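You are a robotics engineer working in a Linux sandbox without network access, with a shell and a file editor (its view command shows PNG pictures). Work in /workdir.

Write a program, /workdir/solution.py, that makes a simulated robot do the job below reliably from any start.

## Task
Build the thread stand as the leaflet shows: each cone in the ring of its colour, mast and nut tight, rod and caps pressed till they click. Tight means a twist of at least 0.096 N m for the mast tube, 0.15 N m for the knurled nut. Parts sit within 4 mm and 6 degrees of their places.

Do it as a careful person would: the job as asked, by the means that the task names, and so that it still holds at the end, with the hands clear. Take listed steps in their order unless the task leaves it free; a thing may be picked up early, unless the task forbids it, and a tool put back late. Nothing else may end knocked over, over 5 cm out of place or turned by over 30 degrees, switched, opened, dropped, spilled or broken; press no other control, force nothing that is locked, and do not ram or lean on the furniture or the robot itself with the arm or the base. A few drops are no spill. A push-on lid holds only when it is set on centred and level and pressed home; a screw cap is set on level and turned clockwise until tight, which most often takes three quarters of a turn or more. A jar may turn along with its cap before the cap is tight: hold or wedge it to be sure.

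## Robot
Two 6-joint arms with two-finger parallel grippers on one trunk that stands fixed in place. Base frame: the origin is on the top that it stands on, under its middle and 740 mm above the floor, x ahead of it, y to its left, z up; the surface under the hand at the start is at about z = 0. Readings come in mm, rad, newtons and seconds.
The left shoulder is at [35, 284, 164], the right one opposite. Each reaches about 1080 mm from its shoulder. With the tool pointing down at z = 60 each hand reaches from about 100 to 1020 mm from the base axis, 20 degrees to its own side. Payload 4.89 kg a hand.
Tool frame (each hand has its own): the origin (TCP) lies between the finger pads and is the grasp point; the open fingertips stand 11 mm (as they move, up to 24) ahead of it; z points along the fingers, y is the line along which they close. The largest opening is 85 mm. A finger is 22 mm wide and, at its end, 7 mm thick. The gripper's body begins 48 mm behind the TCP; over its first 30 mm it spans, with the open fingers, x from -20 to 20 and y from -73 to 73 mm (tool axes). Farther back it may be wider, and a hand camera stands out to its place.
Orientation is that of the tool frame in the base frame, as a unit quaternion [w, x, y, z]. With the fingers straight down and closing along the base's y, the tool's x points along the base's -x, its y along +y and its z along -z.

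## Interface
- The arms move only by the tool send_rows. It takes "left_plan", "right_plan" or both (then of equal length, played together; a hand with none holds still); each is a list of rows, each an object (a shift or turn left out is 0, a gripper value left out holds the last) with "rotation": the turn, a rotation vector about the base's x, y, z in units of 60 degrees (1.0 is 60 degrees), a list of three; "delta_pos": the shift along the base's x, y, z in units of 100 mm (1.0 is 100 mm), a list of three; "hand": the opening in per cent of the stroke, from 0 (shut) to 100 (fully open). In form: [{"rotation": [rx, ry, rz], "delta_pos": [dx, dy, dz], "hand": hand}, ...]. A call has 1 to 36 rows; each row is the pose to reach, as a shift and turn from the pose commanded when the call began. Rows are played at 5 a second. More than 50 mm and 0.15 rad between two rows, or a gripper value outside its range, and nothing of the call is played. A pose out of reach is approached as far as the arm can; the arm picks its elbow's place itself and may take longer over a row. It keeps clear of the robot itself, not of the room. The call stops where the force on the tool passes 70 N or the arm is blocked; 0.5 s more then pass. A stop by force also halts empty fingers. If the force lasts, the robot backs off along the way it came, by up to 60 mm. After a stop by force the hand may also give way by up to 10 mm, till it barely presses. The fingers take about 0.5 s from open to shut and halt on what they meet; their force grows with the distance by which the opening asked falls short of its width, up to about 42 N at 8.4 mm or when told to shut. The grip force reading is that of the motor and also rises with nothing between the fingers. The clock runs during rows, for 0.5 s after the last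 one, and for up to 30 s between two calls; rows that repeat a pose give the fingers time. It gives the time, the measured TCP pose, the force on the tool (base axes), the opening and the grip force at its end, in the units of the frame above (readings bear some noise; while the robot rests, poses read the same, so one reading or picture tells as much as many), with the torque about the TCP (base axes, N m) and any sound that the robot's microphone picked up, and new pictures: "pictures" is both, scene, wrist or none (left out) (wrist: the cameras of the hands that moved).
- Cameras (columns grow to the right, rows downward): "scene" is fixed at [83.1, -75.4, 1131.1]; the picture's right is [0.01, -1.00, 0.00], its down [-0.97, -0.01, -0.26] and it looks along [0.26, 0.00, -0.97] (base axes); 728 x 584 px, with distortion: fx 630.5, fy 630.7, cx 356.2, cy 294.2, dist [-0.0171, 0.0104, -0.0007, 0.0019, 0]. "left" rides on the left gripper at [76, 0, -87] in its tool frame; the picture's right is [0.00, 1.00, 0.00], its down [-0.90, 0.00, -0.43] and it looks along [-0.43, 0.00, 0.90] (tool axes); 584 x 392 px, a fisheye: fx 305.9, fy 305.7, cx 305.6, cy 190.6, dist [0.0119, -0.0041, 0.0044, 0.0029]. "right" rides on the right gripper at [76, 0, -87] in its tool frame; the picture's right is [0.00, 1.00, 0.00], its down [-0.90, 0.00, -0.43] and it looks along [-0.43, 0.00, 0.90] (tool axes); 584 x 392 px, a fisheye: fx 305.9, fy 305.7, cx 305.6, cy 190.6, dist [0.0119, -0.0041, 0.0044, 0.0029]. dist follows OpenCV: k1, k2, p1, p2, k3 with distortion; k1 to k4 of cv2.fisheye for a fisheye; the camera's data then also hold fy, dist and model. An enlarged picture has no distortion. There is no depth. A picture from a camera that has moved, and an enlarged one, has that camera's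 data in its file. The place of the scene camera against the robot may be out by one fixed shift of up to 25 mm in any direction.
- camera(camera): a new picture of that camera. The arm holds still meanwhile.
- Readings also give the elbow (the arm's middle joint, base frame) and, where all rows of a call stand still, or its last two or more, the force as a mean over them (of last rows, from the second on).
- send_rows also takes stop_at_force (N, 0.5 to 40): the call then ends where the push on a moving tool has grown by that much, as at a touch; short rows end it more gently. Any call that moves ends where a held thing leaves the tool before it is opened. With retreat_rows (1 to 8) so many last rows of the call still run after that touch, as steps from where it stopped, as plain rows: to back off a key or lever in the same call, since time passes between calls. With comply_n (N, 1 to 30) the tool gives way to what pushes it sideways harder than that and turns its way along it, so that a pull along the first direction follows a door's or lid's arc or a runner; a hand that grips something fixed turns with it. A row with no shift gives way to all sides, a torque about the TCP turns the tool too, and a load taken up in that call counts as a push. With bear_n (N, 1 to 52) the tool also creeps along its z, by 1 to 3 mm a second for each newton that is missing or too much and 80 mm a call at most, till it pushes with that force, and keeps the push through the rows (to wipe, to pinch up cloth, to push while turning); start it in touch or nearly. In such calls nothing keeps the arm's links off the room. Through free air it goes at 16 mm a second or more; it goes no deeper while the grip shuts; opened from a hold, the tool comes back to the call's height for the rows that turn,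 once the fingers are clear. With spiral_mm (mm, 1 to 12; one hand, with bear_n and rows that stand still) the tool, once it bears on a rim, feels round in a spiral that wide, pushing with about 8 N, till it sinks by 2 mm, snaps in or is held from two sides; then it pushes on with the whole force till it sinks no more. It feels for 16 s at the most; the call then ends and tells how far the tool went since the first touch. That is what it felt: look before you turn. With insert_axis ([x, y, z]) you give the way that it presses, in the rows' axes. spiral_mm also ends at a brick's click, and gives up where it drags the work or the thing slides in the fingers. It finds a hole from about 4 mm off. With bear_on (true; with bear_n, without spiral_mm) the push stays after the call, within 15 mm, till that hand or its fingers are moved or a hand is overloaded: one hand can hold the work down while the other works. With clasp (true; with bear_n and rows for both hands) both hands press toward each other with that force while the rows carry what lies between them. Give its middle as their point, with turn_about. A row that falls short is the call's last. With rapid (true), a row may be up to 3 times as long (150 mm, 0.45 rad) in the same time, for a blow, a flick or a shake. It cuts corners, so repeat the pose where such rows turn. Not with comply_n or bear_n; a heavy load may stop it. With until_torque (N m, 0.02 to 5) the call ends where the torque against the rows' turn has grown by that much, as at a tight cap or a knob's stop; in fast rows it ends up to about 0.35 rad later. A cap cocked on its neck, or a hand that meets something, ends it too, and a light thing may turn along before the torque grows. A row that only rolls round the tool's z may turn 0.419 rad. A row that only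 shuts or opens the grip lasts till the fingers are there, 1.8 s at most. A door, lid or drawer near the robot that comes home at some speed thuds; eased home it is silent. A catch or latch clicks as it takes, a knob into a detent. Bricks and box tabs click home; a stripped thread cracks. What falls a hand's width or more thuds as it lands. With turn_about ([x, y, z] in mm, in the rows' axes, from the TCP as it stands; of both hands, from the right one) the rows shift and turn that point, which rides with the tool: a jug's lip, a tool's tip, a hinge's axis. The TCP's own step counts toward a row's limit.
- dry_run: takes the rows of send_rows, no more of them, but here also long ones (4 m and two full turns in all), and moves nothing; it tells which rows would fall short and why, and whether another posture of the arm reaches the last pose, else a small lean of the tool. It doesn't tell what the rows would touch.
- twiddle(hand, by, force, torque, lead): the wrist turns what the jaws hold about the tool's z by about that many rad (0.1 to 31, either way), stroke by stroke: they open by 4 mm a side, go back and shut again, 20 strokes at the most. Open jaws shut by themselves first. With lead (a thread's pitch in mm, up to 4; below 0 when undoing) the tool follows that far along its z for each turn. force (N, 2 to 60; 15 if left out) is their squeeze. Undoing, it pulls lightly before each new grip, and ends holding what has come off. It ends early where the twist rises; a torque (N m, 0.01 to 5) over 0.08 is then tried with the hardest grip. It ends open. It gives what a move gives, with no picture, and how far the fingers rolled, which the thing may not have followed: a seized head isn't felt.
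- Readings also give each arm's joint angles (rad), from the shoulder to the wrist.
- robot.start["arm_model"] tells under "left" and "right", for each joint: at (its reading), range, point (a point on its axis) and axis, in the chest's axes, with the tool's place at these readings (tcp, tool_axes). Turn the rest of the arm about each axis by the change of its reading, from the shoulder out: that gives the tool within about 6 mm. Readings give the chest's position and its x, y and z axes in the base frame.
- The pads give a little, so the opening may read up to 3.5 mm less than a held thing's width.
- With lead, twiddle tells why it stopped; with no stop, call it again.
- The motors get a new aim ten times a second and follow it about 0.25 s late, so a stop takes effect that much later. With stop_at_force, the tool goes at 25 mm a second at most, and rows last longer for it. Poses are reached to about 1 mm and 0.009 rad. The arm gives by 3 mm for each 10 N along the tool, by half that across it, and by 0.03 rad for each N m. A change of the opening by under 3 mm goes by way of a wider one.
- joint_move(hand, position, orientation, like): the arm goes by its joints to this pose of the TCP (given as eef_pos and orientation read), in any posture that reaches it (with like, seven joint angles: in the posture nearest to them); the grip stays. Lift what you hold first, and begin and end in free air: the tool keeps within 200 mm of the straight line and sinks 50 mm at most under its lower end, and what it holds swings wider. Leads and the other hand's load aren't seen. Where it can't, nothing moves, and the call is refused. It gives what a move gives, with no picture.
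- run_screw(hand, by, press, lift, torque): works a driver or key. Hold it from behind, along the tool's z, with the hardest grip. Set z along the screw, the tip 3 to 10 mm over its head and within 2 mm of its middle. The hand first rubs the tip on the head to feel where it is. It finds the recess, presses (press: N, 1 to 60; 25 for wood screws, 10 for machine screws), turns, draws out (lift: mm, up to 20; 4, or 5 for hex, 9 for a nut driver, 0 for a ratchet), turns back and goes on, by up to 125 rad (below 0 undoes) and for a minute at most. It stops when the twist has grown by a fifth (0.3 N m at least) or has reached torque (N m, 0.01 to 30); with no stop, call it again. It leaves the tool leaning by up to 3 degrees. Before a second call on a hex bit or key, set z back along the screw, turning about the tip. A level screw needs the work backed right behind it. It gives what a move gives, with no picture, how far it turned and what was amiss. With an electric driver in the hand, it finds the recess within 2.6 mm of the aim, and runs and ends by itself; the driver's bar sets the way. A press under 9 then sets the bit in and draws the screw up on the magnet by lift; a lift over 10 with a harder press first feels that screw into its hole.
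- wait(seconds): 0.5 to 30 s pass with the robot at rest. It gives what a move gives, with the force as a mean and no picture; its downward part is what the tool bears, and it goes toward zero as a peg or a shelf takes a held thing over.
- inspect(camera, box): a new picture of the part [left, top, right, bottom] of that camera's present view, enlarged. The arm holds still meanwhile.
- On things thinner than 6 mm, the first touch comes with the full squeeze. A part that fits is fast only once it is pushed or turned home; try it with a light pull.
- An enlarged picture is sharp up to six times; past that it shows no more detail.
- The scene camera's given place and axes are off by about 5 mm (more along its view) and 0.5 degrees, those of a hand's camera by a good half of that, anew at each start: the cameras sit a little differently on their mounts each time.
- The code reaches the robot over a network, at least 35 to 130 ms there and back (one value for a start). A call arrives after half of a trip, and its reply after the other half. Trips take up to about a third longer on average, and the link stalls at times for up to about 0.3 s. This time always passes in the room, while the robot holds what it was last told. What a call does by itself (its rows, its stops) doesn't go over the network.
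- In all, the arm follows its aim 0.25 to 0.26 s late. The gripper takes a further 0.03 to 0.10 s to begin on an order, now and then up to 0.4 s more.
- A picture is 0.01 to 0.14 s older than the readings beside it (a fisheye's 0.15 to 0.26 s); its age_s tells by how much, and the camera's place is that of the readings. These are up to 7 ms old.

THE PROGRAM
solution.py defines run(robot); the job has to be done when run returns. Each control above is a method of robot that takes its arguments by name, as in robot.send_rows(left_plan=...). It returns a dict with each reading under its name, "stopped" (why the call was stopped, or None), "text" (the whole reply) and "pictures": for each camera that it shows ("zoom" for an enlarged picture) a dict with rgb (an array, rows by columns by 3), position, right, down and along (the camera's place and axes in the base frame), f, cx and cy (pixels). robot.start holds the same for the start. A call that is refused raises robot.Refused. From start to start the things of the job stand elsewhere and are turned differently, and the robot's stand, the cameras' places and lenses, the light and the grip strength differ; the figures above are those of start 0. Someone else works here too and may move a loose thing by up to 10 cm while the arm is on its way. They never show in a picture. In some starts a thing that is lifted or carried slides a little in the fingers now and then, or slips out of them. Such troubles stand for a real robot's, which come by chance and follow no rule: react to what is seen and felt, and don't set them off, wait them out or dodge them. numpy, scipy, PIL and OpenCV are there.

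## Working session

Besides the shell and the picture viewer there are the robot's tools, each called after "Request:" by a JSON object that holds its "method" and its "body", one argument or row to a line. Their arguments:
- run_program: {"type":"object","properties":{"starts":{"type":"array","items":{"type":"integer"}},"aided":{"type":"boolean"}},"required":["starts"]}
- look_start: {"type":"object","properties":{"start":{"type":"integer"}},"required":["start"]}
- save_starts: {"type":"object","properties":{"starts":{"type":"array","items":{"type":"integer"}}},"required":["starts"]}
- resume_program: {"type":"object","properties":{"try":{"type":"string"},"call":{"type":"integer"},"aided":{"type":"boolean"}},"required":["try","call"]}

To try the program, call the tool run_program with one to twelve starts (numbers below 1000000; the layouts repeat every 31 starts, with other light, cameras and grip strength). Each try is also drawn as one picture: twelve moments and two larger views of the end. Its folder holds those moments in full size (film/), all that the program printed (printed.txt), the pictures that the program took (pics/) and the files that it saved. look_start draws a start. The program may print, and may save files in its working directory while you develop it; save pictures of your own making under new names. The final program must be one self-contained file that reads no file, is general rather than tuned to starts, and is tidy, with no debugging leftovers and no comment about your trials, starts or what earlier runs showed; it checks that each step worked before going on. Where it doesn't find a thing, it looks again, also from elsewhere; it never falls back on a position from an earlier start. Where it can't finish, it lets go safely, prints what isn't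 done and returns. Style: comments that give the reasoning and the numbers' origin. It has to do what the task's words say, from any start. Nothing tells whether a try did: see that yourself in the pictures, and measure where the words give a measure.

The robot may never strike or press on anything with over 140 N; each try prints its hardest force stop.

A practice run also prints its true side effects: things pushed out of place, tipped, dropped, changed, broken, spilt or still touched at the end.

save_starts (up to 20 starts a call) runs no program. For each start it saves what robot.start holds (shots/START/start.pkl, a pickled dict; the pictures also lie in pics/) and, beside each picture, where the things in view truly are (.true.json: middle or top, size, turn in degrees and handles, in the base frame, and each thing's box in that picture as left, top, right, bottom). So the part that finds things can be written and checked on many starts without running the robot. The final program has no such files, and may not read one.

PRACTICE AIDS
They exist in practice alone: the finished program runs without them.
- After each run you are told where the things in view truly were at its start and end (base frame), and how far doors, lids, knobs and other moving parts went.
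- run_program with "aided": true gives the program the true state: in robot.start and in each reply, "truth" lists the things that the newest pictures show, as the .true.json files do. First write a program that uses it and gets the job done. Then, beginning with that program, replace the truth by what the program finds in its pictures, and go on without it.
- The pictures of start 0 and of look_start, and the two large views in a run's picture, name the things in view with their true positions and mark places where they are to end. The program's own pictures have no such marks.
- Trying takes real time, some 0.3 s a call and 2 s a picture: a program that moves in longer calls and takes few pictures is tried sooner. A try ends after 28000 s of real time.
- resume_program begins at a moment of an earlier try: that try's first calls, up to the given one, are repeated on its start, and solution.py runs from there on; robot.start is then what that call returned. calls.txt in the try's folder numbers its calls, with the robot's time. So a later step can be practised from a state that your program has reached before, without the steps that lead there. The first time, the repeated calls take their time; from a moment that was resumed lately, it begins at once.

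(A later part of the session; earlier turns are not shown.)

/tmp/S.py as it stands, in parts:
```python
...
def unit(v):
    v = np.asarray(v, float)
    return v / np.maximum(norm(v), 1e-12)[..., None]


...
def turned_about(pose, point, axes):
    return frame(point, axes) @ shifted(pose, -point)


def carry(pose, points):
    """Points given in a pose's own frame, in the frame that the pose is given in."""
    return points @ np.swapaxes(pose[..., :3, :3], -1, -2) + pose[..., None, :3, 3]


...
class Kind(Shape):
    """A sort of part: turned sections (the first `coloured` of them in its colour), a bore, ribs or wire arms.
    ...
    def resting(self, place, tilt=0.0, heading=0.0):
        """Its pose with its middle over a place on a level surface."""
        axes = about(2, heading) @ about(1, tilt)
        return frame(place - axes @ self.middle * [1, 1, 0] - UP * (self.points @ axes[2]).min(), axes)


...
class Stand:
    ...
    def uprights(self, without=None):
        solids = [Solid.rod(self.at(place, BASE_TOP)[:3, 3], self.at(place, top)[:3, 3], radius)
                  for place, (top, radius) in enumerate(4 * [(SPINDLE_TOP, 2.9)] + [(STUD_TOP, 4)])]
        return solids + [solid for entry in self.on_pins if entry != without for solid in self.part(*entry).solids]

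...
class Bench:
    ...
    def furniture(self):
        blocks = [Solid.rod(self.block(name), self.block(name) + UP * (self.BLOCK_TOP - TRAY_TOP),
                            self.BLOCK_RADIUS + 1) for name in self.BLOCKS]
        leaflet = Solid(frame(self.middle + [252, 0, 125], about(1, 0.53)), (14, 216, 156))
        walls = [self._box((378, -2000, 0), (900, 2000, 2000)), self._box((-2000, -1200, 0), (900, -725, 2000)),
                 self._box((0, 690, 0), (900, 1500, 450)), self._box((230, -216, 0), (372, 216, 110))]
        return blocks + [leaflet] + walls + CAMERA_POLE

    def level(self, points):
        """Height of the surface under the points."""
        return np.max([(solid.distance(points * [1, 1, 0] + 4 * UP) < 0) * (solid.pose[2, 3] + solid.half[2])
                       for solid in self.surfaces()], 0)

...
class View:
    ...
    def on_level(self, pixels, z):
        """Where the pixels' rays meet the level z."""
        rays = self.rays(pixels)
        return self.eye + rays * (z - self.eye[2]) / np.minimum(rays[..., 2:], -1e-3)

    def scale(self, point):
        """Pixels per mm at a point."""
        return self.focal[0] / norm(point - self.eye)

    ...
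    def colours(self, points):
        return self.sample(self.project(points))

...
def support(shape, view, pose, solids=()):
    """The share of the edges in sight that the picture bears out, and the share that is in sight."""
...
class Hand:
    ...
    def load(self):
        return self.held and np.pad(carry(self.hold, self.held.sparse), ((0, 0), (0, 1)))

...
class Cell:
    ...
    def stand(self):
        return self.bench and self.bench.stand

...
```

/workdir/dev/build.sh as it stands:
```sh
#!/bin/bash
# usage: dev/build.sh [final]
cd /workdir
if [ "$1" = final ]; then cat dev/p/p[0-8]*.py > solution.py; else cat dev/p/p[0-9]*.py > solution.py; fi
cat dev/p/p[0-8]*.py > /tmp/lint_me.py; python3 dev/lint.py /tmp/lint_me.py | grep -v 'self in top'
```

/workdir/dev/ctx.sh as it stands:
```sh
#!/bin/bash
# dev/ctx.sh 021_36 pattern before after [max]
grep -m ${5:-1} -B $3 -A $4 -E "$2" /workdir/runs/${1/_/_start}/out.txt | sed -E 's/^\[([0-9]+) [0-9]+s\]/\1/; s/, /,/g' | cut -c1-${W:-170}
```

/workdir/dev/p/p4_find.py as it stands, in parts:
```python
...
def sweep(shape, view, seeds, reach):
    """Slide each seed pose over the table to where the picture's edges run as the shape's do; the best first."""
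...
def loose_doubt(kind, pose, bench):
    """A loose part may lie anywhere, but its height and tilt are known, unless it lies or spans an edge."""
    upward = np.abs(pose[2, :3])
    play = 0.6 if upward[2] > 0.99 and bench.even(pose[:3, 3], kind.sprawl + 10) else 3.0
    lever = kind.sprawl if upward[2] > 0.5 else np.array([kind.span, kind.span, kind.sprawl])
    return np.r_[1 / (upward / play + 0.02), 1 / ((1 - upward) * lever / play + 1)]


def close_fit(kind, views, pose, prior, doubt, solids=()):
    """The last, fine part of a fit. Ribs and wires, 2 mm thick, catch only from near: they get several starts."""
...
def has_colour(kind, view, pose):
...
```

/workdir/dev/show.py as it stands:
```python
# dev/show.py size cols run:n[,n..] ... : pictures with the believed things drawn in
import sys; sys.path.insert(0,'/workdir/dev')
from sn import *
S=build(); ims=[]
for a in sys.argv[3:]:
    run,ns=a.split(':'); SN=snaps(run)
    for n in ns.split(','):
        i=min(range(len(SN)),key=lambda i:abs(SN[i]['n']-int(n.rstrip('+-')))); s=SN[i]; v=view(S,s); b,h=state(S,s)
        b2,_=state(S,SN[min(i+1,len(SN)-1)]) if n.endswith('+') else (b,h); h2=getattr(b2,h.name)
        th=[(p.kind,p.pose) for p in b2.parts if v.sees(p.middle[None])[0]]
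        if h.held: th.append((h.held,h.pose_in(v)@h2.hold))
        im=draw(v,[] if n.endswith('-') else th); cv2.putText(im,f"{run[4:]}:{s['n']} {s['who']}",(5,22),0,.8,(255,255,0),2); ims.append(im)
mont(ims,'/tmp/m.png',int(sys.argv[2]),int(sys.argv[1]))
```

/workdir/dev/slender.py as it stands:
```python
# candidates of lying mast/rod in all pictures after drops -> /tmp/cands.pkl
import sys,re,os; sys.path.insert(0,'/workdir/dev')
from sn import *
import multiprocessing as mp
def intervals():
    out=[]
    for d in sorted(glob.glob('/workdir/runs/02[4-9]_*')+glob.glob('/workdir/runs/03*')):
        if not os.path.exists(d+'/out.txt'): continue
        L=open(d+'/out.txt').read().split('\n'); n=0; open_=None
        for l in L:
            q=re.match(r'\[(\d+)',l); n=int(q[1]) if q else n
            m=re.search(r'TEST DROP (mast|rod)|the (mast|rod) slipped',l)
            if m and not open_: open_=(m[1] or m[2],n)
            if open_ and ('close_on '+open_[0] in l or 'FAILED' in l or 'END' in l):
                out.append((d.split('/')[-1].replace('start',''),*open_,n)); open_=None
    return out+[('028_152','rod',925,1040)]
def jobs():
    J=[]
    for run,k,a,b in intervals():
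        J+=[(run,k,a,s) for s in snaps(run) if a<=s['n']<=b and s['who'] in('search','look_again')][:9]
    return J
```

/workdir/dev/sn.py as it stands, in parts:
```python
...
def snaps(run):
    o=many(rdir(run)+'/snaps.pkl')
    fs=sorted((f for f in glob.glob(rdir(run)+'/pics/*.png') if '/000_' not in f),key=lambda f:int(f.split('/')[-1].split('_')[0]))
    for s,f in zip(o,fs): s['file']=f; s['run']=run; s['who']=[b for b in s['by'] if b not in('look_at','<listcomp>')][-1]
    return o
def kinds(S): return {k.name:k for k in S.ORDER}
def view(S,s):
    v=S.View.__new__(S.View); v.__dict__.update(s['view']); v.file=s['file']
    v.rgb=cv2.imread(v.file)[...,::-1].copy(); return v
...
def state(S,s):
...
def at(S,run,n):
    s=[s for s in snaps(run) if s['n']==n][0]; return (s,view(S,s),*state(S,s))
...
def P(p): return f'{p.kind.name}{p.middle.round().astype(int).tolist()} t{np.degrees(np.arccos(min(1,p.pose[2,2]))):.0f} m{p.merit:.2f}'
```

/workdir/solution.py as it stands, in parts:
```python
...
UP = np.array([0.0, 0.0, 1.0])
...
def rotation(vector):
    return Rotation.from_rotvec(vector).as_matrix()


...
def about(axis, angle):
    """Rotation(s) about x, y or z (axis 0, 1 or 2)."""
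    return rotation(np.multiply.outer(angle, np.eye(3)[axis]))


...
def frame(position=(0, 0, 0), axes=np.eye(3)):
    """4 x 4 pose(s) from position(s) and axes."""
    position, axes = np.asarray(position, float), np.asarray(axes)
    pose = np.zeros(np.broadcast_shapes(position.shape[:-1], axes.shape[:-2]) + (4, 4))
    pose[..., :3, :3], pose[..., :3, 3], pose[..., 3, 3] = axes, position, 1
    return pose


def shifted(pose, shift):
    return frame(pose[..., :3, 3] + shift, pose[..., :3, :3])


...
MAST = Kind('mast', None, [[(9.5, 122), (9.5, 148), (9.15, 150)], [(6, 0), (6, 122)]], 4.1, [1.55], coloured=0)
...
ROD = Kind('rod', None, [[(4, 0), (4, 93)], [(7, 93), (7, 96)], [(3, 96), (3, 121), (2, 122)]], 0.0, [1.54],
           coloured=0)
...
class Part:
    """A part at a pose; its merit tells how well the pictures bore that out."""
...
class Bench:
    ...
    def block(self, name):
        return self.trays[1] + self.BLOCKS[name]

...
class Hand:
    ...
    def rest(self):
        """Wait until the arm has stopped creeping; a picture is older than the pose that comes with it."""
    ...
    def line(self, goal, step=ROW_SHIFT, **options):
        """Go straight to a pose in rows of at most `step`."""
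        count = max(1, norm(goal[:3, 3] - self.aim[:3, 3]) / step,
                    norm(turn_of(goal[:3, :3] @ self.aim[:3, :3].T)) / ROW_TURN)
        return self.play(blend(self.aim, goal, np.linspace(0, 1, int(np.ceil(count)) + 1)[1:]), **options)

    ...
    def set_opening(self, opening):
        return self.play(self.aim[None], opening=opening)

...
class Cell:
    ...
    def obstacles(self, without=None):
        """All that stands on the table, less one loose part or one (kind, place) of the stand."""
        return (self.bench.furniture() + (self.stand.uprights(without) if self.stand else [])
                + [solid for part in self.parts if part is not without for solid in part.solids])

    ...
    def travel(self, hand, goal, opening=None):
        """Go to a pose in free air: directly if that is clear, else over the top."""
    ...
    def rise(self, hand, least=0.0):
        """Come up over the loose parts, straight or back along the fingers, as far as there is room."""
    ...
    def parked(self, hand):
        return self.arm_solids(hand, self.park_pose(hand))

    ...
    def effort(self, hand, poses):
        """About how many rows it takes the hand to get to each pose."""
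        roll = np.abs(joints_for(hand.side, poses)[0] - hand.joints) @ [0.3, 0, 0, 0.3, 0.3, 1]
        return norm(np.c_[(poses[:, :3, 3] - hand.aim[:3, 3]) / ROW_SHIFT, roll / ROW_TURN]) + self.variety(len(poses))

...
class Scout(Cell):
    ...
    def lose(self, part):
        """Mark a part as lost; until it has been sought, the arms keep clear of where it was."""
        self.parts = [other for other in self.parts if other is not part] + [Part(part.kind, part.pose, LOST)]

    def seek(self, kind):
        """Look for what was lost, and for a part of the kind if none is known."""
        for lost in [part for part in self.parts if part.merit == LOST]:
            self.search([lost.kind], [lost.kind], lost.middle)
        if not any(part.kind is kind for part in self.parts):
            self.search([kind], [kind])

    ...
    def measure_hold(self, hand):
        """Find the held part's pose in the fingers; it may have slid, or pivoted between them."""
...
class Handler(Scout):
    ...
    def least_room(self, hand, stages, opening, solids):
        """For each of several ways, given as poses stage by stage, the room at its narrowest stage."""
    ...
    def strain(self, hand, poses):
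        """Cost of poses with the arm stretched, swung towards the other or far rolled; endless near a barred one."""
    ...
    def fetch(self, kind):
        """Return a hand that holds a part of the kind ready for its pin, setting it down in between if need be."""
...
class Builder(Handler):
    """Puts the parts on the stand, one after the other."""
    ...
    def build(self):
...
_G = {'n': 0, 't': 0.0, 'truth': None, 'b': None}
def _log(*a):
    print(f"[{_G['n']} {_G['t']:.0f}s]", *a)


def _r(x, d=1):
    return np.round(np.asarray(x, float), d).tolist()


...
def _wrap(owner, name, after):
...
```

```bash
cd /workdir; cat > dev/x10.py <<'E'


_MAX_SETBACKS = 40
def _run(robot):
    b = Builder(robot)
    b.to_do = [MAST, ROD]
    Builder.make_room = lambda *a: None
    rng = np.random.default_rng(int(10 * robot.start['left_eef_pos'][0]))
    left = {MAST: 4, ROD: 6}
    feed = Builder.feed

    def fed(b, h):
        kind = h.held
        while left[kind]:
            left[kind] -= 1
            b.measure_hold(h)
            goal = b.bench.block(kind.name) + UP * (30 + rng.uniform(4, 60)) + rng.normal(0, 1.6, 3) * [1, 1, 0]
            tools = frame(goal, rotation(rng.normal(0, .04, 3)) @ about(2, np.arange(24) * np.pi / 12)) @ np.linalg.inv(h.hold)
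            room = b.least_room(h, [tools, shifted(tools, 80 * UP)], 40, b.obstacles() + b.parked(h.other))
            tool = tools[np.argmin(b.effort(h, tools) + b.strain(h, tools) + 1000 * (room < 5))]
            b.travel(h, shifted(tool, 80 * UP))
            h.line(tool, step=20)
            part, h.held = Part(kind, h.pose @ h.hold), None
            _log('TEST DROP', kind.name, _r(goal - b.bench.block(kind.name)))
            h.set_opening(h.width + 12)
            h.rest()
            b.lose(part)
            b.rise(h)
            b.setbacks = 0
            b.seek(kind)
            h = b.fetch(kind)
        return feed(b, h)
    Builder.feed = fed
    _wrap(Scout, 'pin_down', lambda r, b, p, *a: 'TRUTH ' + str([(t['centre'], t.get('size')) for t in _G['truth'] or [] if p.kind.name in t['name']]))
    Builder.align_guide = lambda b, h: None
    b.build()
E
dev/build.sh; cat dev/x10.py >> solution.py; python3 -m py_compile solution.py
```

```text
long lines: []
```

Request:
{"method": "run_program", "body": {
  "starts": [200,188,126,185],
  "aided": true
}}

```text
start 200: the program ran to its end; ended at 1367 s after 668 calls; force stops 0; side effects: none; picture: runs/033_start200/film.png
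truly, at the start (base frame, mm): thread stand base middle [374.0, 118.0, 71.0], turned -93.0 degrees; felt pad middle [367.0, 300.0, 14.0], turned -128.0 degrees; cone holder middle [229.0, 192.0, 19.0], turned 118.0 degrees; thread cone middle [349.0, 392.0, 58.0], turned -14.0 degrees; felt pad middle [208.0, 434.0, 11.0], turned -31.0 degrees; cone holder middle [609.0, -177.0, 19.0], turned -162.0 degrees; thread cone middle [618.0, 515.0, 50.0], turned -30.0 degrees; felt pad middle [174.0, 564.0, 6.0], turned -60.0 degrees; cone holder middle [334.0, -379.0, 19.0], turned 74.0 degrees; thread cone middle [384.0, 555.0, 58.0], turned -2.0 degrees; felt pad middle [265.0, 263.0, 12.0], turned 4.0 degrees; cone holder middle [235.0, -189.0, 27.0], turned 170.0 degrees; thread cone middle [539.0, 443.0, 54.0], turned 95.0 degrees; thread guide middle [447.0, -88.0, 16.0], turned 90.0 degrees; spool cap middle [134.0, -276.0, 9.0], turned -71.0 degrees; spool cap middle [98.0, -181.0, 9.0], turned 68.0 degrees
truly, at the end (base frame, mm): thread stand base middle [374.0, 118.0, 71.0], turned -93.0 degrees; felt pad middle [367.0, 300.0, 14.0], turned -128.0 degrees; cone holder middle [229.0, 192.0, 19.0], turned 118.0 degrees; thread cone middle [349.0, 392.0, 58.0], turned -14.0 degrees; felt pad middle [208.0, 434.0, 11.0], turned -31.0 degrees; cone holder middle [609.0, -177.0, 19.0], turned -162.0 degrees; thread cone middle [618.0, 515.0, 50.0], turned -30.0 degrees; felt pad middle [174.0, 564.0, 6.0], turned -60.0 degrees; cone holder middle [334.0, -379.0, 19.0], turned 74.0 degrees; thread cone middle [384.0, 555.0, 58.0], turned -2.0 degrees; felt pad middle [265.0, 263.0, 12.0], turned 4.0 degrees; cone holder middle [233.0, -190.0, 27.0], turned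 171.0 degrees; thread cone middle [539.0, 443.0, 54.0], turned 95.0 degrees; thread guide middle [342.0, -110.0, 16.0], turned 91.0 degrees; spool cap middle [134.0, -276.0, 9.0], turned -71.0 degrees; spool cap middle [98.0, -181.0, 9.0], turned 68.0 degrees

start 188: the program ran to its end; ended at 1705 s after 678 calls; force stops 0; side effects: none; picture: runs/033_start188/film.png
truly, at the start (base frame, mm): thread stand base middle [402.0, 148.0, 71.0], turned -80.0 degrees; felt pad middle [343.0, 326.0, 14.0], turned 168.0 degrees; cone holder middle [612.0, -202.0, 19.0], turned -126.0 degrees; thread cone middle [345.0, 421.0, 58.0], turned -68.0 degrees; felt pad middle [215.0, 168.0, 6.0], turned -173.0 degrees; cone holder middle [278.0, -200.0, 27.0], turned -45.0 degrees; thread cone middle [551.0, 524.0, 50.0], turned -135.0 degrees; felt pad middle [194.0, 328.0, 14.0], turned -79.0 degrees; cone holder middle [395.0, -179.0, 27.0], turned -150.0 degrees; thread cone middle [312.0, 511.0, 58.0], turned -25.0 degrees; felt pad middle [454.0, 329.0, 14.0], turned -12.0 degrees; cone holder middle [262.0, -6.0, 25.0], turned -148.0 degrees; thread cone middle [228.0, 244.0, 54.0], turned 87.0 degrees; thread guide middle [447.0, -41.0, 16.0], turned -10.0 degrees; spool cap middle [276.0, -285.0, 17.0], turned -143.0 degrees; spool cap middle [336.0, -49.0, 17.0], turned -171.0 degrees
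truly, at the end (base frame, mm): thread stand base middle [402.0, 148.0, 71.0], turned -80.0 degrees; felt pad middle [343.0, 326.0, 14.0], turned 168.0 degrees; cone holder middle [612.0, -202.0, 19.0], turned -126.0 degrees; thread cone middle [345.0, 421.0, 58.0], turned -68.0 degrees; felt pad middle [215.0, 168.0, 6.0], turned -173.0 degrees; cone holder middle [278.0, -200.0, 27.0], turned -45.0 degrees; thread cone middle [551.0, 524.0, 50.0], turned -135.0 degrees; felt pad middle [194.0, 328.0, 14.0], turned -79.0 degrees; cone holder middle [395.0, -179.0, 27.0], turned -150.0 degrees; thread cone middle [312.0, 511.0, 58.0], turned -25.0 degrees; felt pad middle [454.0, 329.0, 14.0], turned -12.0 degrees; cone holder middle [262.0, -6.0, 25.0], turned -148.0 degrees; thread cone middle [228.0, 244.0, 54.0], turned 87.0 degrees; thread guide middle [447.0, -41.0, 16.0], turned -10.0 degrees; spool cap middle [276.0, -285.0, 17.0], turned -143.0 degrees; spool cap middle [336.0, -49.0, 17.0], turned -171.0 degrees

start 126: the program ran to its end; ended at 1268 s after 670 calls; force stops 0; side effects: none; picture: runs/033_start126/film.png
truly, at the start (base frame, mm): thread stand base middle [402.0, 148.0, 71.0], turned -80.0 degrees; felt pad middle [343.0, 326.0, 14.0], turned 168.0 degrees; cone holder middle [612.0, -202.0, 19.0], turned -126.0 degrees; thread cone middle [345.0, 421.0, 58.0], turned -68.0 degrees; felt pad middle [215.0, 168.0, 6.0], turned -173.0 degrees; cone holder middle [278.0, -200.0, 27.0], turned -45.0 degrees; thread cone middle [551.0, 524.0, 50.0], turned -135.0 degrees; felt pad middle [194.0, 328.0, 14.0], turned -79.0 degrees; cone holder middle [395.0, -179.0, 27.0], turned -150.0 degrees; thread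 cone middle [312.0, 511.0, 58.0], turned -25.0 degrees; felt pad middle [454.0, 329.0, 14.0], turned -12.0 degrees; cone holder middle [262.0, -6.0, 25.0], turned -148.0 degrees; thread cone middle [228.0, 244.0, 54.0], turned 87.0 degrees; thread guide middle [447.0, -41.0, 16.0], turned -10.0 degrees; spool cap middle [276.0, -285.0, 17.0], turned -143.0 degrees; spool cap middle [336.0, -49.0, 17.0], turned -171.0 degrees
truly, at the end (base frame, mm): thread stand base middle [401.0, 148.0, 71.0], turned -80.0 degrees; felt pad middle [343.0, 326.0, 14.0], turned 168.0 degrees; cone holder middle [630.0, -221.0, 19.0], turned -87.0 degrees; thread cone middle [345.0, 421.0, 58.0], turned -68.0 degrees; felt pad middle [215.0, 168.0, 6.0], turned -173.0 degrees; cone holder middle [411.0, -375.0, 19.0], turned -23.0 degrees; thread cone middle [551.0, 524.0, 50.0], turned -135.0 degrees; felt pad middle [194.0, 328.0, 14.0], turned -79.0 degrees; cone holder middle [395.0, -179.0, 27.0], turned -150.0 degrees; thread cone middle [312.0, 511.0, 58.0], turned -25.0 degrees; felt pad middle [454.0, 329.0, 14.0], turned -12.0 degrees; cone holder middle [171.0, -48.0, 19.0], turned -113.0 degrees; thread cone middle [228.0, 244.0, 54.0], turned 87.0 degrees; thread guide middle [448.0, -42.0, 16.0], turned -14.0 degrees; spool cap middle [276.0, -285.0, 17.0], turned -143.0 degrees; spool cap middle [336.0, -49.0, 17.0], turned -171.0 degrees

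start 185: the program ran to its end; ended at 403 s after 223 calls; force stops 0; side effects: stand mast is still touched; picture: runs/033_start185/film.png
truly, at the start (base frame, mm): thread stand base middle [367.0, 142.0, 71.0], turned -97.0 degrees; felt pad middle [602.0, 525.0, 6.0], turned -172.0 degrees; cone holder middle [90.0, -166.0, 19.0], turned 11.0 degrees; thread cone middle [501.0, 446.0, 58.0], turned -14.0 degrees; felt pad middle [196.0, 129.0, 6.0], turned 141.0 degrees; cone holder middle [305.0, -25.0, 27.0], turned 160.0 degrees; thread cone middle [182.0, 606.0, 50.0], turned 32.0 degrees; felt pad middle [280.0, 578.0, 11.0], turned 174.0 degrees; cone holder middle [629.0, -117.0, 19.0], turned 99.0 degrees; thread cone middle [262.0, 381.0, 58.0], turned -14.0 degrees; felt pad middle [381.0, 378.0, 14.0], turned -45.0 degrees; cone holder middle [166.0, -284.0, 19.0], turned 107.0 degrees; thread cone middle [404.0, 522.0, 58.0], turned 169.0 degrees; thread guide middle [454.0, -43.0, 16.0], turned 7.0 degrees; spool cap middle [175.0, -13.0, 9.0], turned -74.0 degrees; spool cap middle [278.0, -199.0, 17.0], turned 137.0 degrees
truly, at the end (base frame, mm): thread stand base middle [367.0, 142.0, 71.0], turned -97.0 degrees; felt pad middle [602.0, 525.0, 6.0], turned -172.0 degrees; cone holder middle [90.0, -166.0, 19.0], turned 11.0 degrees; thread cone middle [501.0, 446.0, 58.0], turned -14.0 degrees; felt pad middle [196.0, 129.0, 6.0], turned 141.0 degrees; cone holder middle [305.0, -25.0, 27.0], turned 160.0 degrees; thread cone middle [182.0, 606.0, 50.0], turned 32.0 degrees; felt pad middle [280.0, 578.0, 11.0], turned 174.0 degrees; cone holder middle [629.0, -117.0, 19.0], turned 99.0 degrees; thread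 cone middle [262.0, 381.0, 58.0], turned -14.0 degrees; felt pad middle [381.0, 378.0, 14.0], turned -45.0 degrees; cone holder middle [166.0, -284.0, 19.0], turned 107.0 degrees; thread cone middle [404.0, 522.0, 58.0], turned 169.0 degrees; thread guide middle [454.0, -43.0, 16.0], turned 7.0 degrees; spool cap middle [175.0, -13.0, 9.0], turned -74.0 degrees; spool cap middle [278.0, -199.0, 17.0], turned 137.0 degrees
```

```bash
cd /workdir; for s in 200 188 126 185; do echo == $s; grep -E "TEST DROP|pin_down (mast|rod)|setback|CRASH|Trouble|END|peck|sight_foot|set_down|is in place" runs/033_start$s/out.txt | sed -E 's/^\[([0-9]+) [0-9]+s\]/\1/; s/\(cpu.*//' | cut -c1-90; done
```

```text
== 200
104 pin_down mast[470, -266, 81] t0 m0.84 d[0.4, -0.0, -2.4] 
118 TEST DROP mast [1.7, -2.4, 88.3]
134 pin_down mast[290, -229, 13] t90 m0.93 d[-0.2, 0.3, 0.3] 
149 set_down mast[285, -86, 17] t90 m0.70 
158 pin_down mast[285, -86, 17] t89 m0.92 d[0.2, -0.0, 0.5] 
setback: no room for the right hand at its goal
setback: no room for the right hand at its goal
setback: no room for the right hand at its goal
205 peck mast True foot-top[-1.4, 0.9, -14.0] 
mast is in place
240 pin_down rod[469, -196, 70] t1 m0.93 d[-1.2, 0.4, 1.3] 
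254 TEST DROP rod [-1.1, 2.8, 66.0]
270 pin_down rod[443, -267, 22] t99 m0.73 d[-1.0, -1.9, 12.0] 
setback: the fingers shut to 0 mm, not on the rod
286 pin_down rod[434, -262, 12] t89 m0.79 d[-0.2, 0.3, 1.8] 
302 TEST DROP rod [2.0, -0.4, 63.7]
318 pin_down rod[493, -267, 25] t106 m0.85 d[0.4, -2.5, 14.4] 
setback: the fingers shut to 0 mm, not on the rod
335 pin_down rod[493, -266, 24] t103 m0.84 d[0.4, -2.2, 14.1] 
350 TEST DROP rod [0.2, -0.4, 68.0]
setback: the rod is no longer where it was
369 pin_down rod[436, -155, 14] t92 m0.92 d[-0.8, 0.8, 5.5] 
386 set_down rod[276, -81, 15] t92 m0.70 
395 pin_down rod[249, -71, 9] t90 m0.74 d[-0.1, 0.0, 0.1] 
412 TEST DROP rod [1.7, -0.4, 53.3]
setback: the right hand cannot get at the rod
453 set_down guide[341, -113, 21] t0 m0.70 
setback: no rod is to be seen
472 pin_down rod[409, -170, 21] t80 m0.75 d[0.1, 0.4, 11.4] 
setback: the fingers shut to 0 mm, not on the rod
493 pin_down rod[408, -168, 11] t91 m0.86 d[-0.2, 0.0, 0.3] 
508 set_down rod[457, -388, 6] t91 m0.70 
517 pin_down rod[458, -389, 6] t91 m0.80 d[-0.0, -0.0, 1.0] 
536 TEST DROP rod [1.5, -2.1, 63.4]
553 pin_down rod[340, -295, 15] t90 m0.71 d[-0.3, -0.2, 6.7] 
570 TEST DROP rod [0.2, 0.3, 87.2]
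585 pin_down rod[428, -175, 16] t88 m0.74 d[-0.4, -0.9, 6.4] 
628 sight_foot None foot[-86.3, -0.6, 67.9] 
634 sight_foot None foot[-86.3, -0.6, 67.9] 
640 sight_foot None foot[-86.3, -0.6, 67.9] 
644 peck rod True foot-top[0.9, 0.8, -2.6] 
setback: the rod sticks 8 mm short of its seat
rod is in place
668 END wall 1778 cpu 661
== 188
99 pin_down mast[467, -265, 81] t0 m0.91 d[-0.3, -0.0, -1.6] 
113 TEST DROP mast [-0.1, -1.6, 37.0]
127 pin_down mast[468, -265, 82] t0 m0.85 d[-0.2, 0.1, -1.1] 
141 TEST DROP mast [1.0, -1.3, 80.7]
162 pin_down mast[519, -188, 12] t93 m0.80 d[-0.2, -0.3, 3.2] 
181 set_down mast[432, -377, 9] t90 m0.70 
191 pin_down mast[433, -378, 8] t88 m0.89 d[-0.1, 0.1, 0.2] 
setback: no room for the right hand at its goal
setback: no room for the right hand at its goal
234 peck mast True foot-top[0.5, 0.6, -10.4] 
mast is in place
266 pin_down rod[468, -195, 67] t1 m0.85 d[0.2, -0.0, -1.9] 
280 TEST DROP rod [0.5, -2.2, 54.1]
294 pin_down rod[468, -197, 68] t3 m0.88 d[-1.4, 0.2, -0.9] 
307 TEST DROP rod [2.7, -0.3, 54.6]
setback: the rod is no longer where it was
setback: the rod is no longer where it was
setback: the rod is no longer where it was
setback: the rod is no longer where it was
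setback: the rod is no longer where it was
setback: the rod is no longer where it was
setback: the rod is no longer where it was
setback: the rod is no longer where it was
setback: the rod is no longer where it was
678 CRASH Traceback (most recent call last):
    raise Trouble('nine attempts failed')
<run_path>.Trouble: nine attempts failed
678 END wall 2036 cpu 804
== 126
95 pin_down mast[469, -266, 81] t0 m0.86 d[0.4, -0.1, -1.7] 
108 TEST DROP mast [4.0, 2.6, 71.3]
129 pin_down mast[403, -323, 11] t93 m0.84 d[-1.3, -0.3, 4.0] 
145 TEST DROP mast [1.0, -0.2, 69.0]
169 pin_down mast[541, -212, 19] t91 m0.86 d[-0.7, -0.8, 6.6] 
185 set_down mast[433, -378, 16] t90 m0.70 
195 pin_down mast[436, -378, 9] t88 m0.80 d[-0.1, -0.1, -0.3] 
setback: no room for the right hand at its goal
setback: no room for the right hand at its goal
249 peck mast True foot-top[-1.9, 1.5, -11.6] 
mast is in place
281 pin_down rod[467, -196, 71] t1 m0.92 d[-0.2, 0.6, 2.0] 
295 TEST DROP rod [0.0, 1.2, 67.2]
310 pin_down rod[400, -245, 12] t89 m0.73 d[-0.2, 0.3, 1.4] 
331 set_down rod[446, -374, 9] t90 m0.70 
340 pin_down rod[444, -370, 8] t89 m0.73 d[-0.1, 0.0, -0.7] 
354 TEST DROP rod [-0.7, -1.7, 67.9]
372 pin_down rod[410, -116, 10] t88 m0.74 d[0.2, -1.1, 0.2] 
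387 set_down rod[262, -110, 13] t88 m0.70 
setback: the left hand cannot get at the rod
420 set_down holder[411, -377, 20] t0 m0.70 
450 set_down holder[171, -47, 20] t0 m0.70 
setback: no rod is to be seen
467 pin_down rod[264, -110, 11] t88 m0.91 d[-0.0, 0.0, 1.6] 
487 set_down rod[261, -141, 13] t90 m0.70 
498 pin_down rod[260, -141, 12] t87 m0.79 d[-0.1, -0.5, 2.9] 
setback: no room for the left hand at its goal
setback: no room for the left hand at its goal
setback: no room for the left hand at its goal
setback: no room for the left hand at its goal
547 sight_foot None foot[-109.0, -0.3, 20.7] 
553 sight_foot None foot[-109.0, -0.3, 20.7] 
559 sight_foot None foot[-109.0, -0.3, 20.7] 
565 sight_foot None foot[-109.0, -0.3, 20.7] 
571 sight_foot None foot[-109.0, -0.3, 20.7] 
572 peck rod False foot-top[1.8, -0.8, 5.0] 
595 sight_foot None foot[-109.0, -0.4, 20.5] 
601 sight_foot None foot[-109.0, -0.4, 20.5] 
607 sight_foot None foot[-109.0, -0.4, 20.5] 
613 sight_foot None foot[-109.0, -0.4, 20.5] 
620 sight_foot None foot[-109.0, -0.4, 20.5] 
626 sight_foot None foot[-109.0, -0.4, 20.5] 
632 sight_foot None foot[-109.0, -0.4, 20.5] 
638 sight_foot None foot[-109.0, -0.4, 20.5] 
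644 sight_foot None foot[-109.0, -0.4, 20.5] 
650 sight_foot None foot[-109.0, -0.4, 20.5] 
656 sight_foot None foot[-109.0, -0.4, 20.5] 
657 peck rod False foot-top[1.9, 0.9, 5.0] 
setback: the rod slipped out of the fingers
setback: no hand can get at the rod
setback: no hand can get at the rod
670 CRASH Traceback (most recent call last):
    raise Trouble('nine attempts failed')
<run_path>.Trouble: nine attempts failed
670 END wall 1987 cpu 872
== 185
114 pin_down mast[468, -266, 83] t0 m0.88 d[-0.8, -0.6, -0.2] 
127 TEST DROP mast [-0.0, -2.5, 65.8]
142 pin_down mast[505, -200, 10] t92 m0.78 d[0.8, 1.1, -0.8] 
159 set_down mast[451, -384, 8] t90 m0.70 
169 pin_down mast[446, -387, 11] t86 m0.62 d[0.2, 0.2, -1.2] 
188 TEST DROP mast [-0.0, 0.6, 50.1]
203 pin_down mast[400, -221, 18] t92 m0.89 d[0.7, -0.6, 5.8] 
setback: no room for the right hand at its goal
setback: no room for the right hand at its goal
setback: the mast cannot be fitted as it is held
setback: the mast cannot be fitted as it is held
setback: the mast cannot be fitted as it is held
setback: the mast cannot be fitted as it is held
setback: the mast cannot be fitted as it is held
setback: the mast cannot be fitted as it is held
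setback: the mast cannot be fitted as it is held
223 CRASH Traceback (most recent call last):
    raise Trouble('nine attempts failed')
<run_path>.Trouble: nine attempts failed
223 END wall 480 cpu 177
```

```bash
cd /workdir; W=150 dev/ctx.sh 033_188 "TEST DROP rod \[2.7" 0 22; python3 - <<'E'
import sys; sys.path.insert(0,'/workdir/dev')
from sn import *
print([(s['n'],s['who'][:6]) for s in snaps('033_188') if 305<s['n']<400])
print([(s['n'],s['who'][:9]) for s in snaps('033_126') if 498<s['n']<600])
E
```

```text
307 TEST DROP rod [2.7,-0.3,54.6]
313 take_in cap[275,-285,18] t1 m0.94; cap[566,-340,9] t1 m0.92; cap[335,-49,17] t0 m0.92; guide[445,-40,14] t1 m0.92; cap[309,-363,9] t1 m0.91; holde
313 search missing [] (cpu 11)
313 plan_grasp rod right c230 lean6 open26 direct=False 
313 plan_grasp rod right c230 lean6 open26 direct=False 
313 plan_grasp rod right c230 lean6 open26 direct=False 
313 plan_grasp rod right c230 lean6 open26 direct=False 
313 plan_grasp rod right c230 lean6 open26 direct=False 
313 plan_grasp rod right c230 lean6 open26 direct=False 
313 plan_grasp rod right c230 lean6 open26 direct=False 
313 plan_grasp rod right c230 lean6 open26 direct=False 
318 take_in holder[611,-201,19] t0 m0.94; cap[566,-340,9] t0 m0.83 (cpu 9)
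setback: the rod is no longer where it was
322 take_in cap[566,-340,9] t1 m0.93; guide[445,-40,14] t1 m0.91; holder[611,-201,19] t0 m0.91; cap[335,-49,17] t0 m0.88; cap[274,-285,18] t4 m0.86; h
322 search missing [] (cpu 11)
322 plan_grasp rod right c227 lean3 open26 direct=False 
322 plan_grasp rod right c229 lean3 open26 direct=False 
322 plan_grasp rod right c231 lean3 open26 direct=False 
322 plan_grasp rod right c228 lean3 open26 direct=False 
322 plan_grasp rod right c228 lean3 open26 direct=False 
322 plan_grasp rod right c229 lean3 open26 direct=False 
322 plan_grasp rod right c230 lean3 open26 direct=False 
322 plan_grasp rod right c228 lean3 open26 direct=False 
[(313, 'search'), (318, 'look_a'), (322, 'search'), (326, 'look_a'), (331, 'search'), (336, 'look_a'), (341, 'search'), (345, 'look_a'), (350, 'search'), (357, 'look_a'), (364, 'search'), (368, 'look_a'), (373, 'search'), (377, 'look_a'), (381, 'search'), (388, 'search'), (393, 'search')]
[(510, 'look'), (514, 'look'), (518, 'look'), (522, 'look'), (530, 'look'), (531, 'line_up'), (535, 'find_stan'), (539, 'look'), (540, 'line_up'), (541, 'measure_p'), (547, 'sight_foo'), (553, 'sight_foo'), (559, 'sight_foo'), (565, 'sight_foo'), (571, 'sight_foo'), (577, 'look'), (578, 'line_up'), (582, 'find_stan'), (587, 'look'), (588, 'line_up'), (589, 'measure_p'), (595, 'sight_foo')]
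```

```bash
cd /workdir; grep -oE "^\[[0-9]+ .*take_in.*" runs/033_start188/out.txt | sed -E 's/^\[([0-9]+).*(rod\[[^;]*).*/\1 \2/' | grep rod | tail -12 | cut -c1-60; python3 dev/show.py 520 3 033_188:313,318,322 033_126:530+,547,595
```

```text
290 rod[469, -197, 69] t3 m0.79 
313 rod[573, -172, 7] t90 m0.66 (cpu 11)
322 rod[575, -170, 10] t88 m0.71 (cpu 11)
331 rod[573, -172, 7] t90 m0.74 (cpu 11)
341 rod[572, -172, 9] t89 m0.69 (cpu 10)
350 rod[573, -172, 7] t89 m0.67 (cpu 11)
364 rod[552, -186, 8] t87 m0.67 (cpu 11)
373 rod[552, -186, 9] t88 m0.64 (cpu 12)
377 rod[573, -172, 8] t88 m0.54 (cpu 9)
546 rod[573, -172, 9] t88 m0.66 (cpu 9)
657 rod[572, -173, 9] t89 m0.74 (cpu 8)
673 rod[573, -172, 8] t88 m0.68 (cpu 12)
```

View /tmp/m.png

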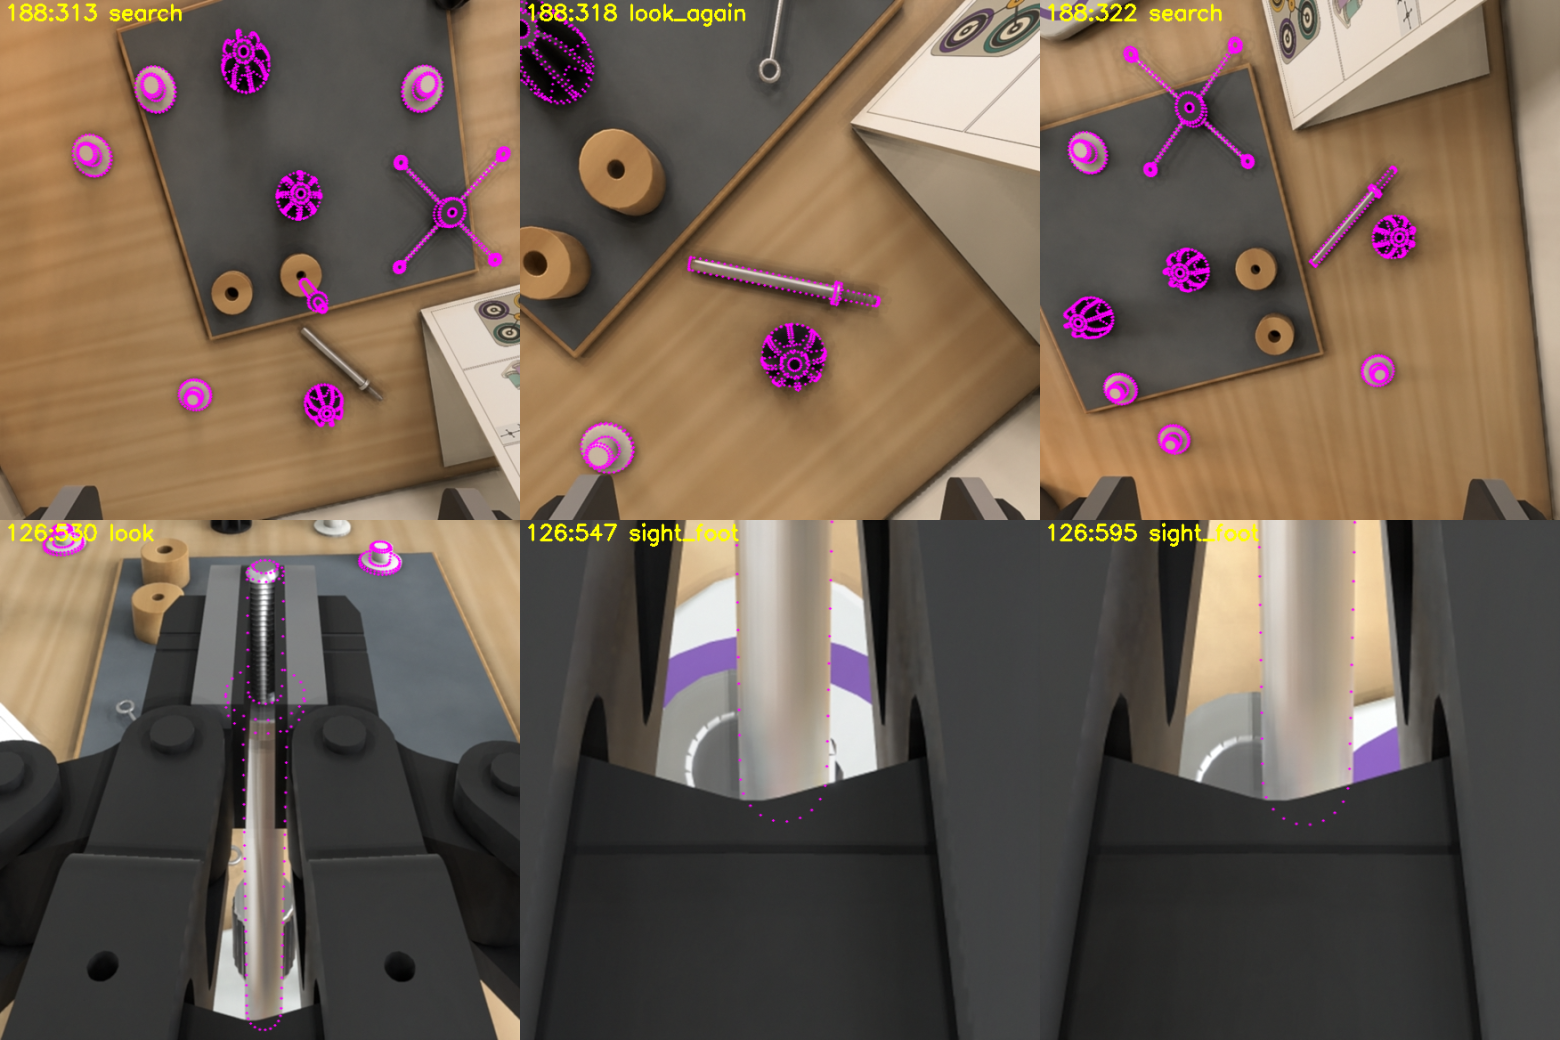

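```bash
cd /workdir; cat > /tmp/t2.py <<'E'
import sys,time; sys.path.insert(0,'/workdir/dev')
from sn import *
S=build(); ims=[]
for n in (318,326,336,345,357,377):
    s,v,b,h=at(S,'033_188',n)
    p=[p for p in b.parts if p.kind is S.ROD][0]
    if n==318: p0=p
    for pose in S.sweep(S.ROD,v,p0.pose[None],15)[:1]:
        q=S.close_fit(S.ROD,[v],pose,pose,S.loose_doubt(S.ROD,pose,b.bench))
        print(n,P(S.Part(S.ROD,q)),np.round(S.support(S.ROD,v,q),2),[round(S.support(S.ROD,v,q@S.frame(w*S.UP))[0],2) for w in(-45,45)],S.has_colour(S.ROD,v,q))
        # straightened strip
        a=q[:3,2]; side=S.unit(np.cross(a,v.eye-q[:3,3]))
        g=q[:3,3]+np.arange(-10,132,.125)[None,:,None]*a+np.arange(-10,10,.125)[:,None,None]*side
        im=np.ascontiguousarray(v.colours(g).astype(np.uint8))
        for y in(48,112): im[y,80:820:12]=(255,0,255)
        ims.append(im)
cv2.imwrite('/tmp/m.png',np.vstack(ims)[...,::-1])
E
python3 /tmp/t2.py; W=130 dev/ctx.sh 033_126 "rod slipped" 6 8
```

```text
318 rod[576, -170, 6] t88 m1.00 [0.55 1.  ] [np.float64(0.49), np.float64(0.21)] True
326 rod[575, -170, 6] t88 m1.00 [0.53 1.  ] [np.float64(0.48), np.float64(0.16)] True
336 rod[575, -172, 9] t90 m1.00 [0.73 1.  ] [np.float64(0.55), np.float64(0.42)] False
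345 rod[575, -170, 7] t87 m1.00 [0.57 1.  ] [np.float64(0.48), np.float64(0.21)] True
357 rod[574, -172, 3] t88 m1.00 [0.65 1.  ] [np.float64(0.43), np.float64(0.27)] False
377 rod[574, -171, 3] t89 m1.00 [0.64 1.  ] [np.float64(0.49), np.float64(0.22)] True
650 sight_foot None foot[-109.0,-0.4,20.5] 
654 line F4 touch short[-0.2,-0.5,11.8] F[0.8,0.7,1.1] foot z165.9 w5.3 
656 measure_pin place 4 d[0.0,0.0,0.0] 
656 sight_foot None foot[-109.0,-0.4,20.5] 
657 peck rod False foot-top[1.9,0.9,5.0] 
660 HEARD thud Fz 0.4 0.0
setback: the rod slipped out of the fingers
666 take_in pad[343,326,14] t1 m0.91; cap[337,-49,18] t1 m0.89; guide[449,-43,13] t0 m0.87; pad[195,327,13] t14 m0.85; red cone[34
666 search missing [] (cpu 10)
666 plan_grasp None 
666 plan_grasp None 
666 plan_grasp None 
666 plan_grasp None 
666 plan_grasp None 
666 plan_grasp None 
```

View /tmp/m.png

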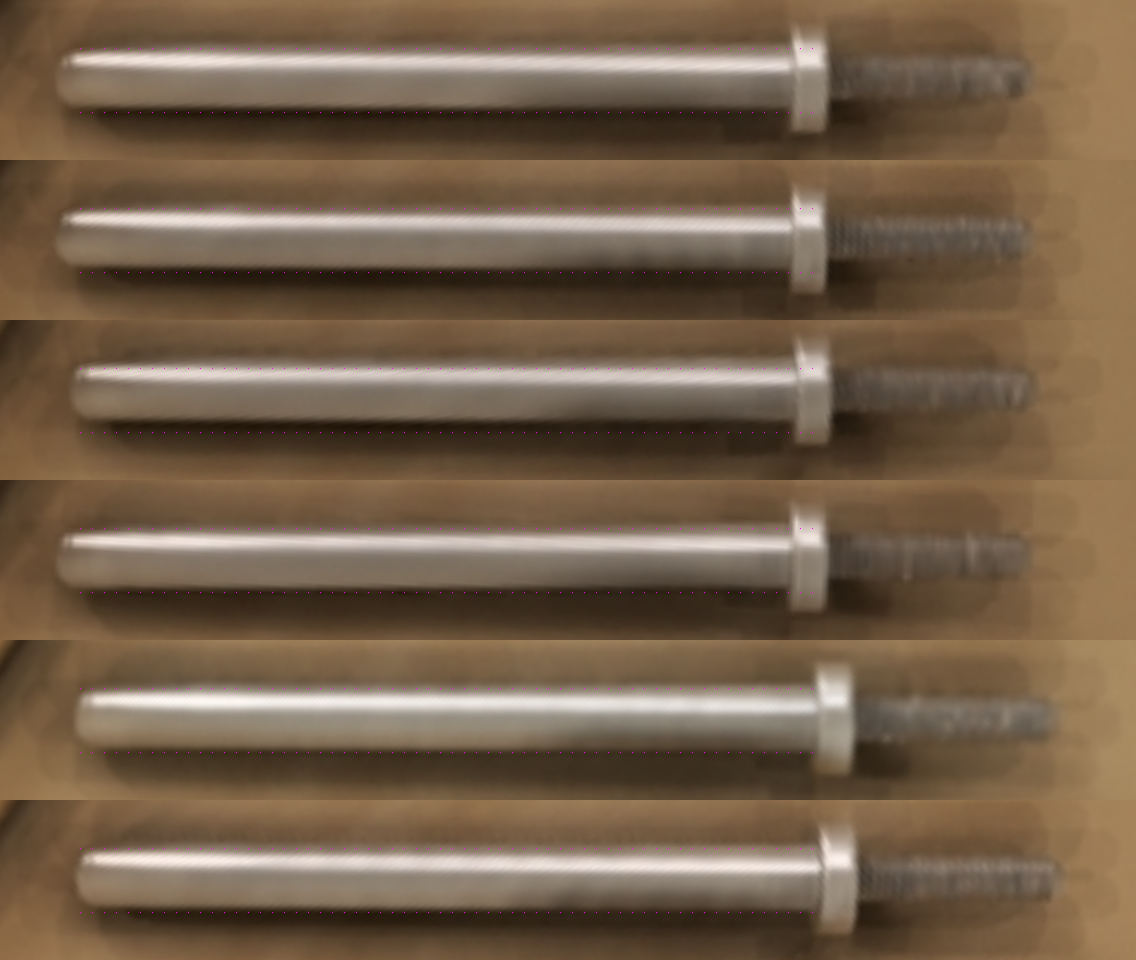

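```bash
cd /workdir; cat > dev/slender2.py <<'E'
# all sweep candidates for lying mast/rod in pictures after drops, with features -> /tmp/cands2.pkl
import sys; sys.path.insert(0,'/workdir/dev')
from slender import *
S=build(); K=kinds(S)
def slim(k,f): return S.Kind(k.name,None,[[(r*f,z) for r,z in s] for s in k.sections],k.bore,k.fallen,coloured=0)
F=(1,.93,.87); SL={n:[slim(K[n],f) for f in F] for n in('rod','mast')}
def job(j):
    run,k,a,s=j; kind=K[k]; v=view(S,s); b,h=state(S,s); bench=b.bench; out=[]
    solids=bench.furniture()+b.stand.uprights()
    centre=v.on_level(v.size/2,4); reach=min(280,int(.55*v.size[0]/v.scale(centre)))
    seeds=[kind.resting(centre,sum(kind.fallen),hd) for hd in np.arange(0,2*np.pi,.06)]
    for rank,rough in enumerate(S.sweep(kind,v,seeds,reach)[:8]):
        middle=S.carry(rough,kind.middle)[0]
        if bench.level(middle)==S.BASE_TOP: rough=S.shifted(rough,(v.eye-middle)*12/(v.eye-middle)[2])
        finer=S.turned_about(rough,S.carry(rough,kind.middle)[0],S.about(2,np.linspace(-.06,.06,9)))
        for pose in S.sweep(kind,v,finer,60)[:1]:
            if any(np.abs(pose-o['seed']).max()<.5 and np.abs(pose-o['seed'])[:3,:3].max()<.01 for o in out): continue
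            r=[]
            for sh in SL[k]:
                q=S.close_fit(sh,[v],pose,pose,S.loose_doubt(kind,pose,bench))
                r.append((q,*S.support(sh,v,q,solids),max(S.support(sh,v,q@S.frame(w*S.UP))[0] for w in(-45,45))))
            q=r[1][0]; ax=q[:3,2]; side=S.unit(np.cross(ax,v.eye-q[:3,3]))
            g=q[:3,3]+np.arange(-20,170,.5)[None,:,None]*ax+np.arange(-15,15.1,.5)[:,None,None]*side
            out.append(dict(run=run,n=s['n'],k=k,rank=rank,seed=pose,fits=r,scale=v.scale(q[:3,3]),strip=v.colours(g).astype(np.uint8),col=S.has_colour(kind,v,r[0][0])))
    return out
if __name__=='__main__':
    J=jobs(); print(len(J))
    with mp.Pool(2) as p: R=sum(p.map(job,J,1),[])
    pickle.dump(R,open('/tmp/cands2.pkl','wb')); print(len(R))
E
export OMP_NUM_THREADS=1 OPENBLAS_NUM_THREADS=1; time python3 dev/slender2.py
```

```text
183
1183
real	6m42.727s
user	13m4.553s
sys	0m3.226s
```

```bash
cd /workdir; cat > /tmp/t3.py <<'E'
import pickle,numpy as np,cv2
R=pickle.load(open('/tmp/cands2.pkl','rb'))
for r in R:
    L=np.log(r['strip'].astype(float)+12); H=122 if r['k']=='rod' else 150
    a=L[:,50:40+2*H-10]
    core=a[27:34]
    r['warm']=np.median(core[...,0]-core[...,2])
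    r['warm75']=np.percentile((core[...,0]-core[...,2]).mean(0),75)
    w=11 if r['k']=='rod' else 15
    g=a.mean(-1); n=160 if r['k']=='rod' else 220
    r['ridge']=np.percentile((g[27:34].mean(0)-np.maximum(g[30-w],g[30+w]))[:n],25)
    r['s']=[f[1] for f in r['fits']]; r['slid']=[f[3] for f in r['fits']]; r['sight']=r['fits'][1][2]
if __name__=='__main__':
    C=[r for r in R if r['sight']>.55 and max(r['s'])>.42 and r['warm']<.45]
    C.sort(key=lambda r:-r['ridge']); print(len(C))
    ims=[]
    for i,r in enumerate(C):
        im=cv2.resize(r['strip'][6:-7],None,fx=.5,fy=.5,interpolation=cv2.INTER_AREA)
        cv2.putText(im,str(i),(165,15),0,.4,(255,255,0),1); ims.append(im)
    cols=6; ims+=[ims[0]*0]*(-len(ims)%cols); n=len(ims)//cols
    cv2.imwrite('/tmp/m.png',np.hstack([np.vstack(ims[c*n:(c+1)*n]) for c in range(cols)])[...,::-1])
    pickle.dump(C,open('/tmp/C.pkl','wb'))
E
python3 /tmp/t3.py
```

```text
665
```

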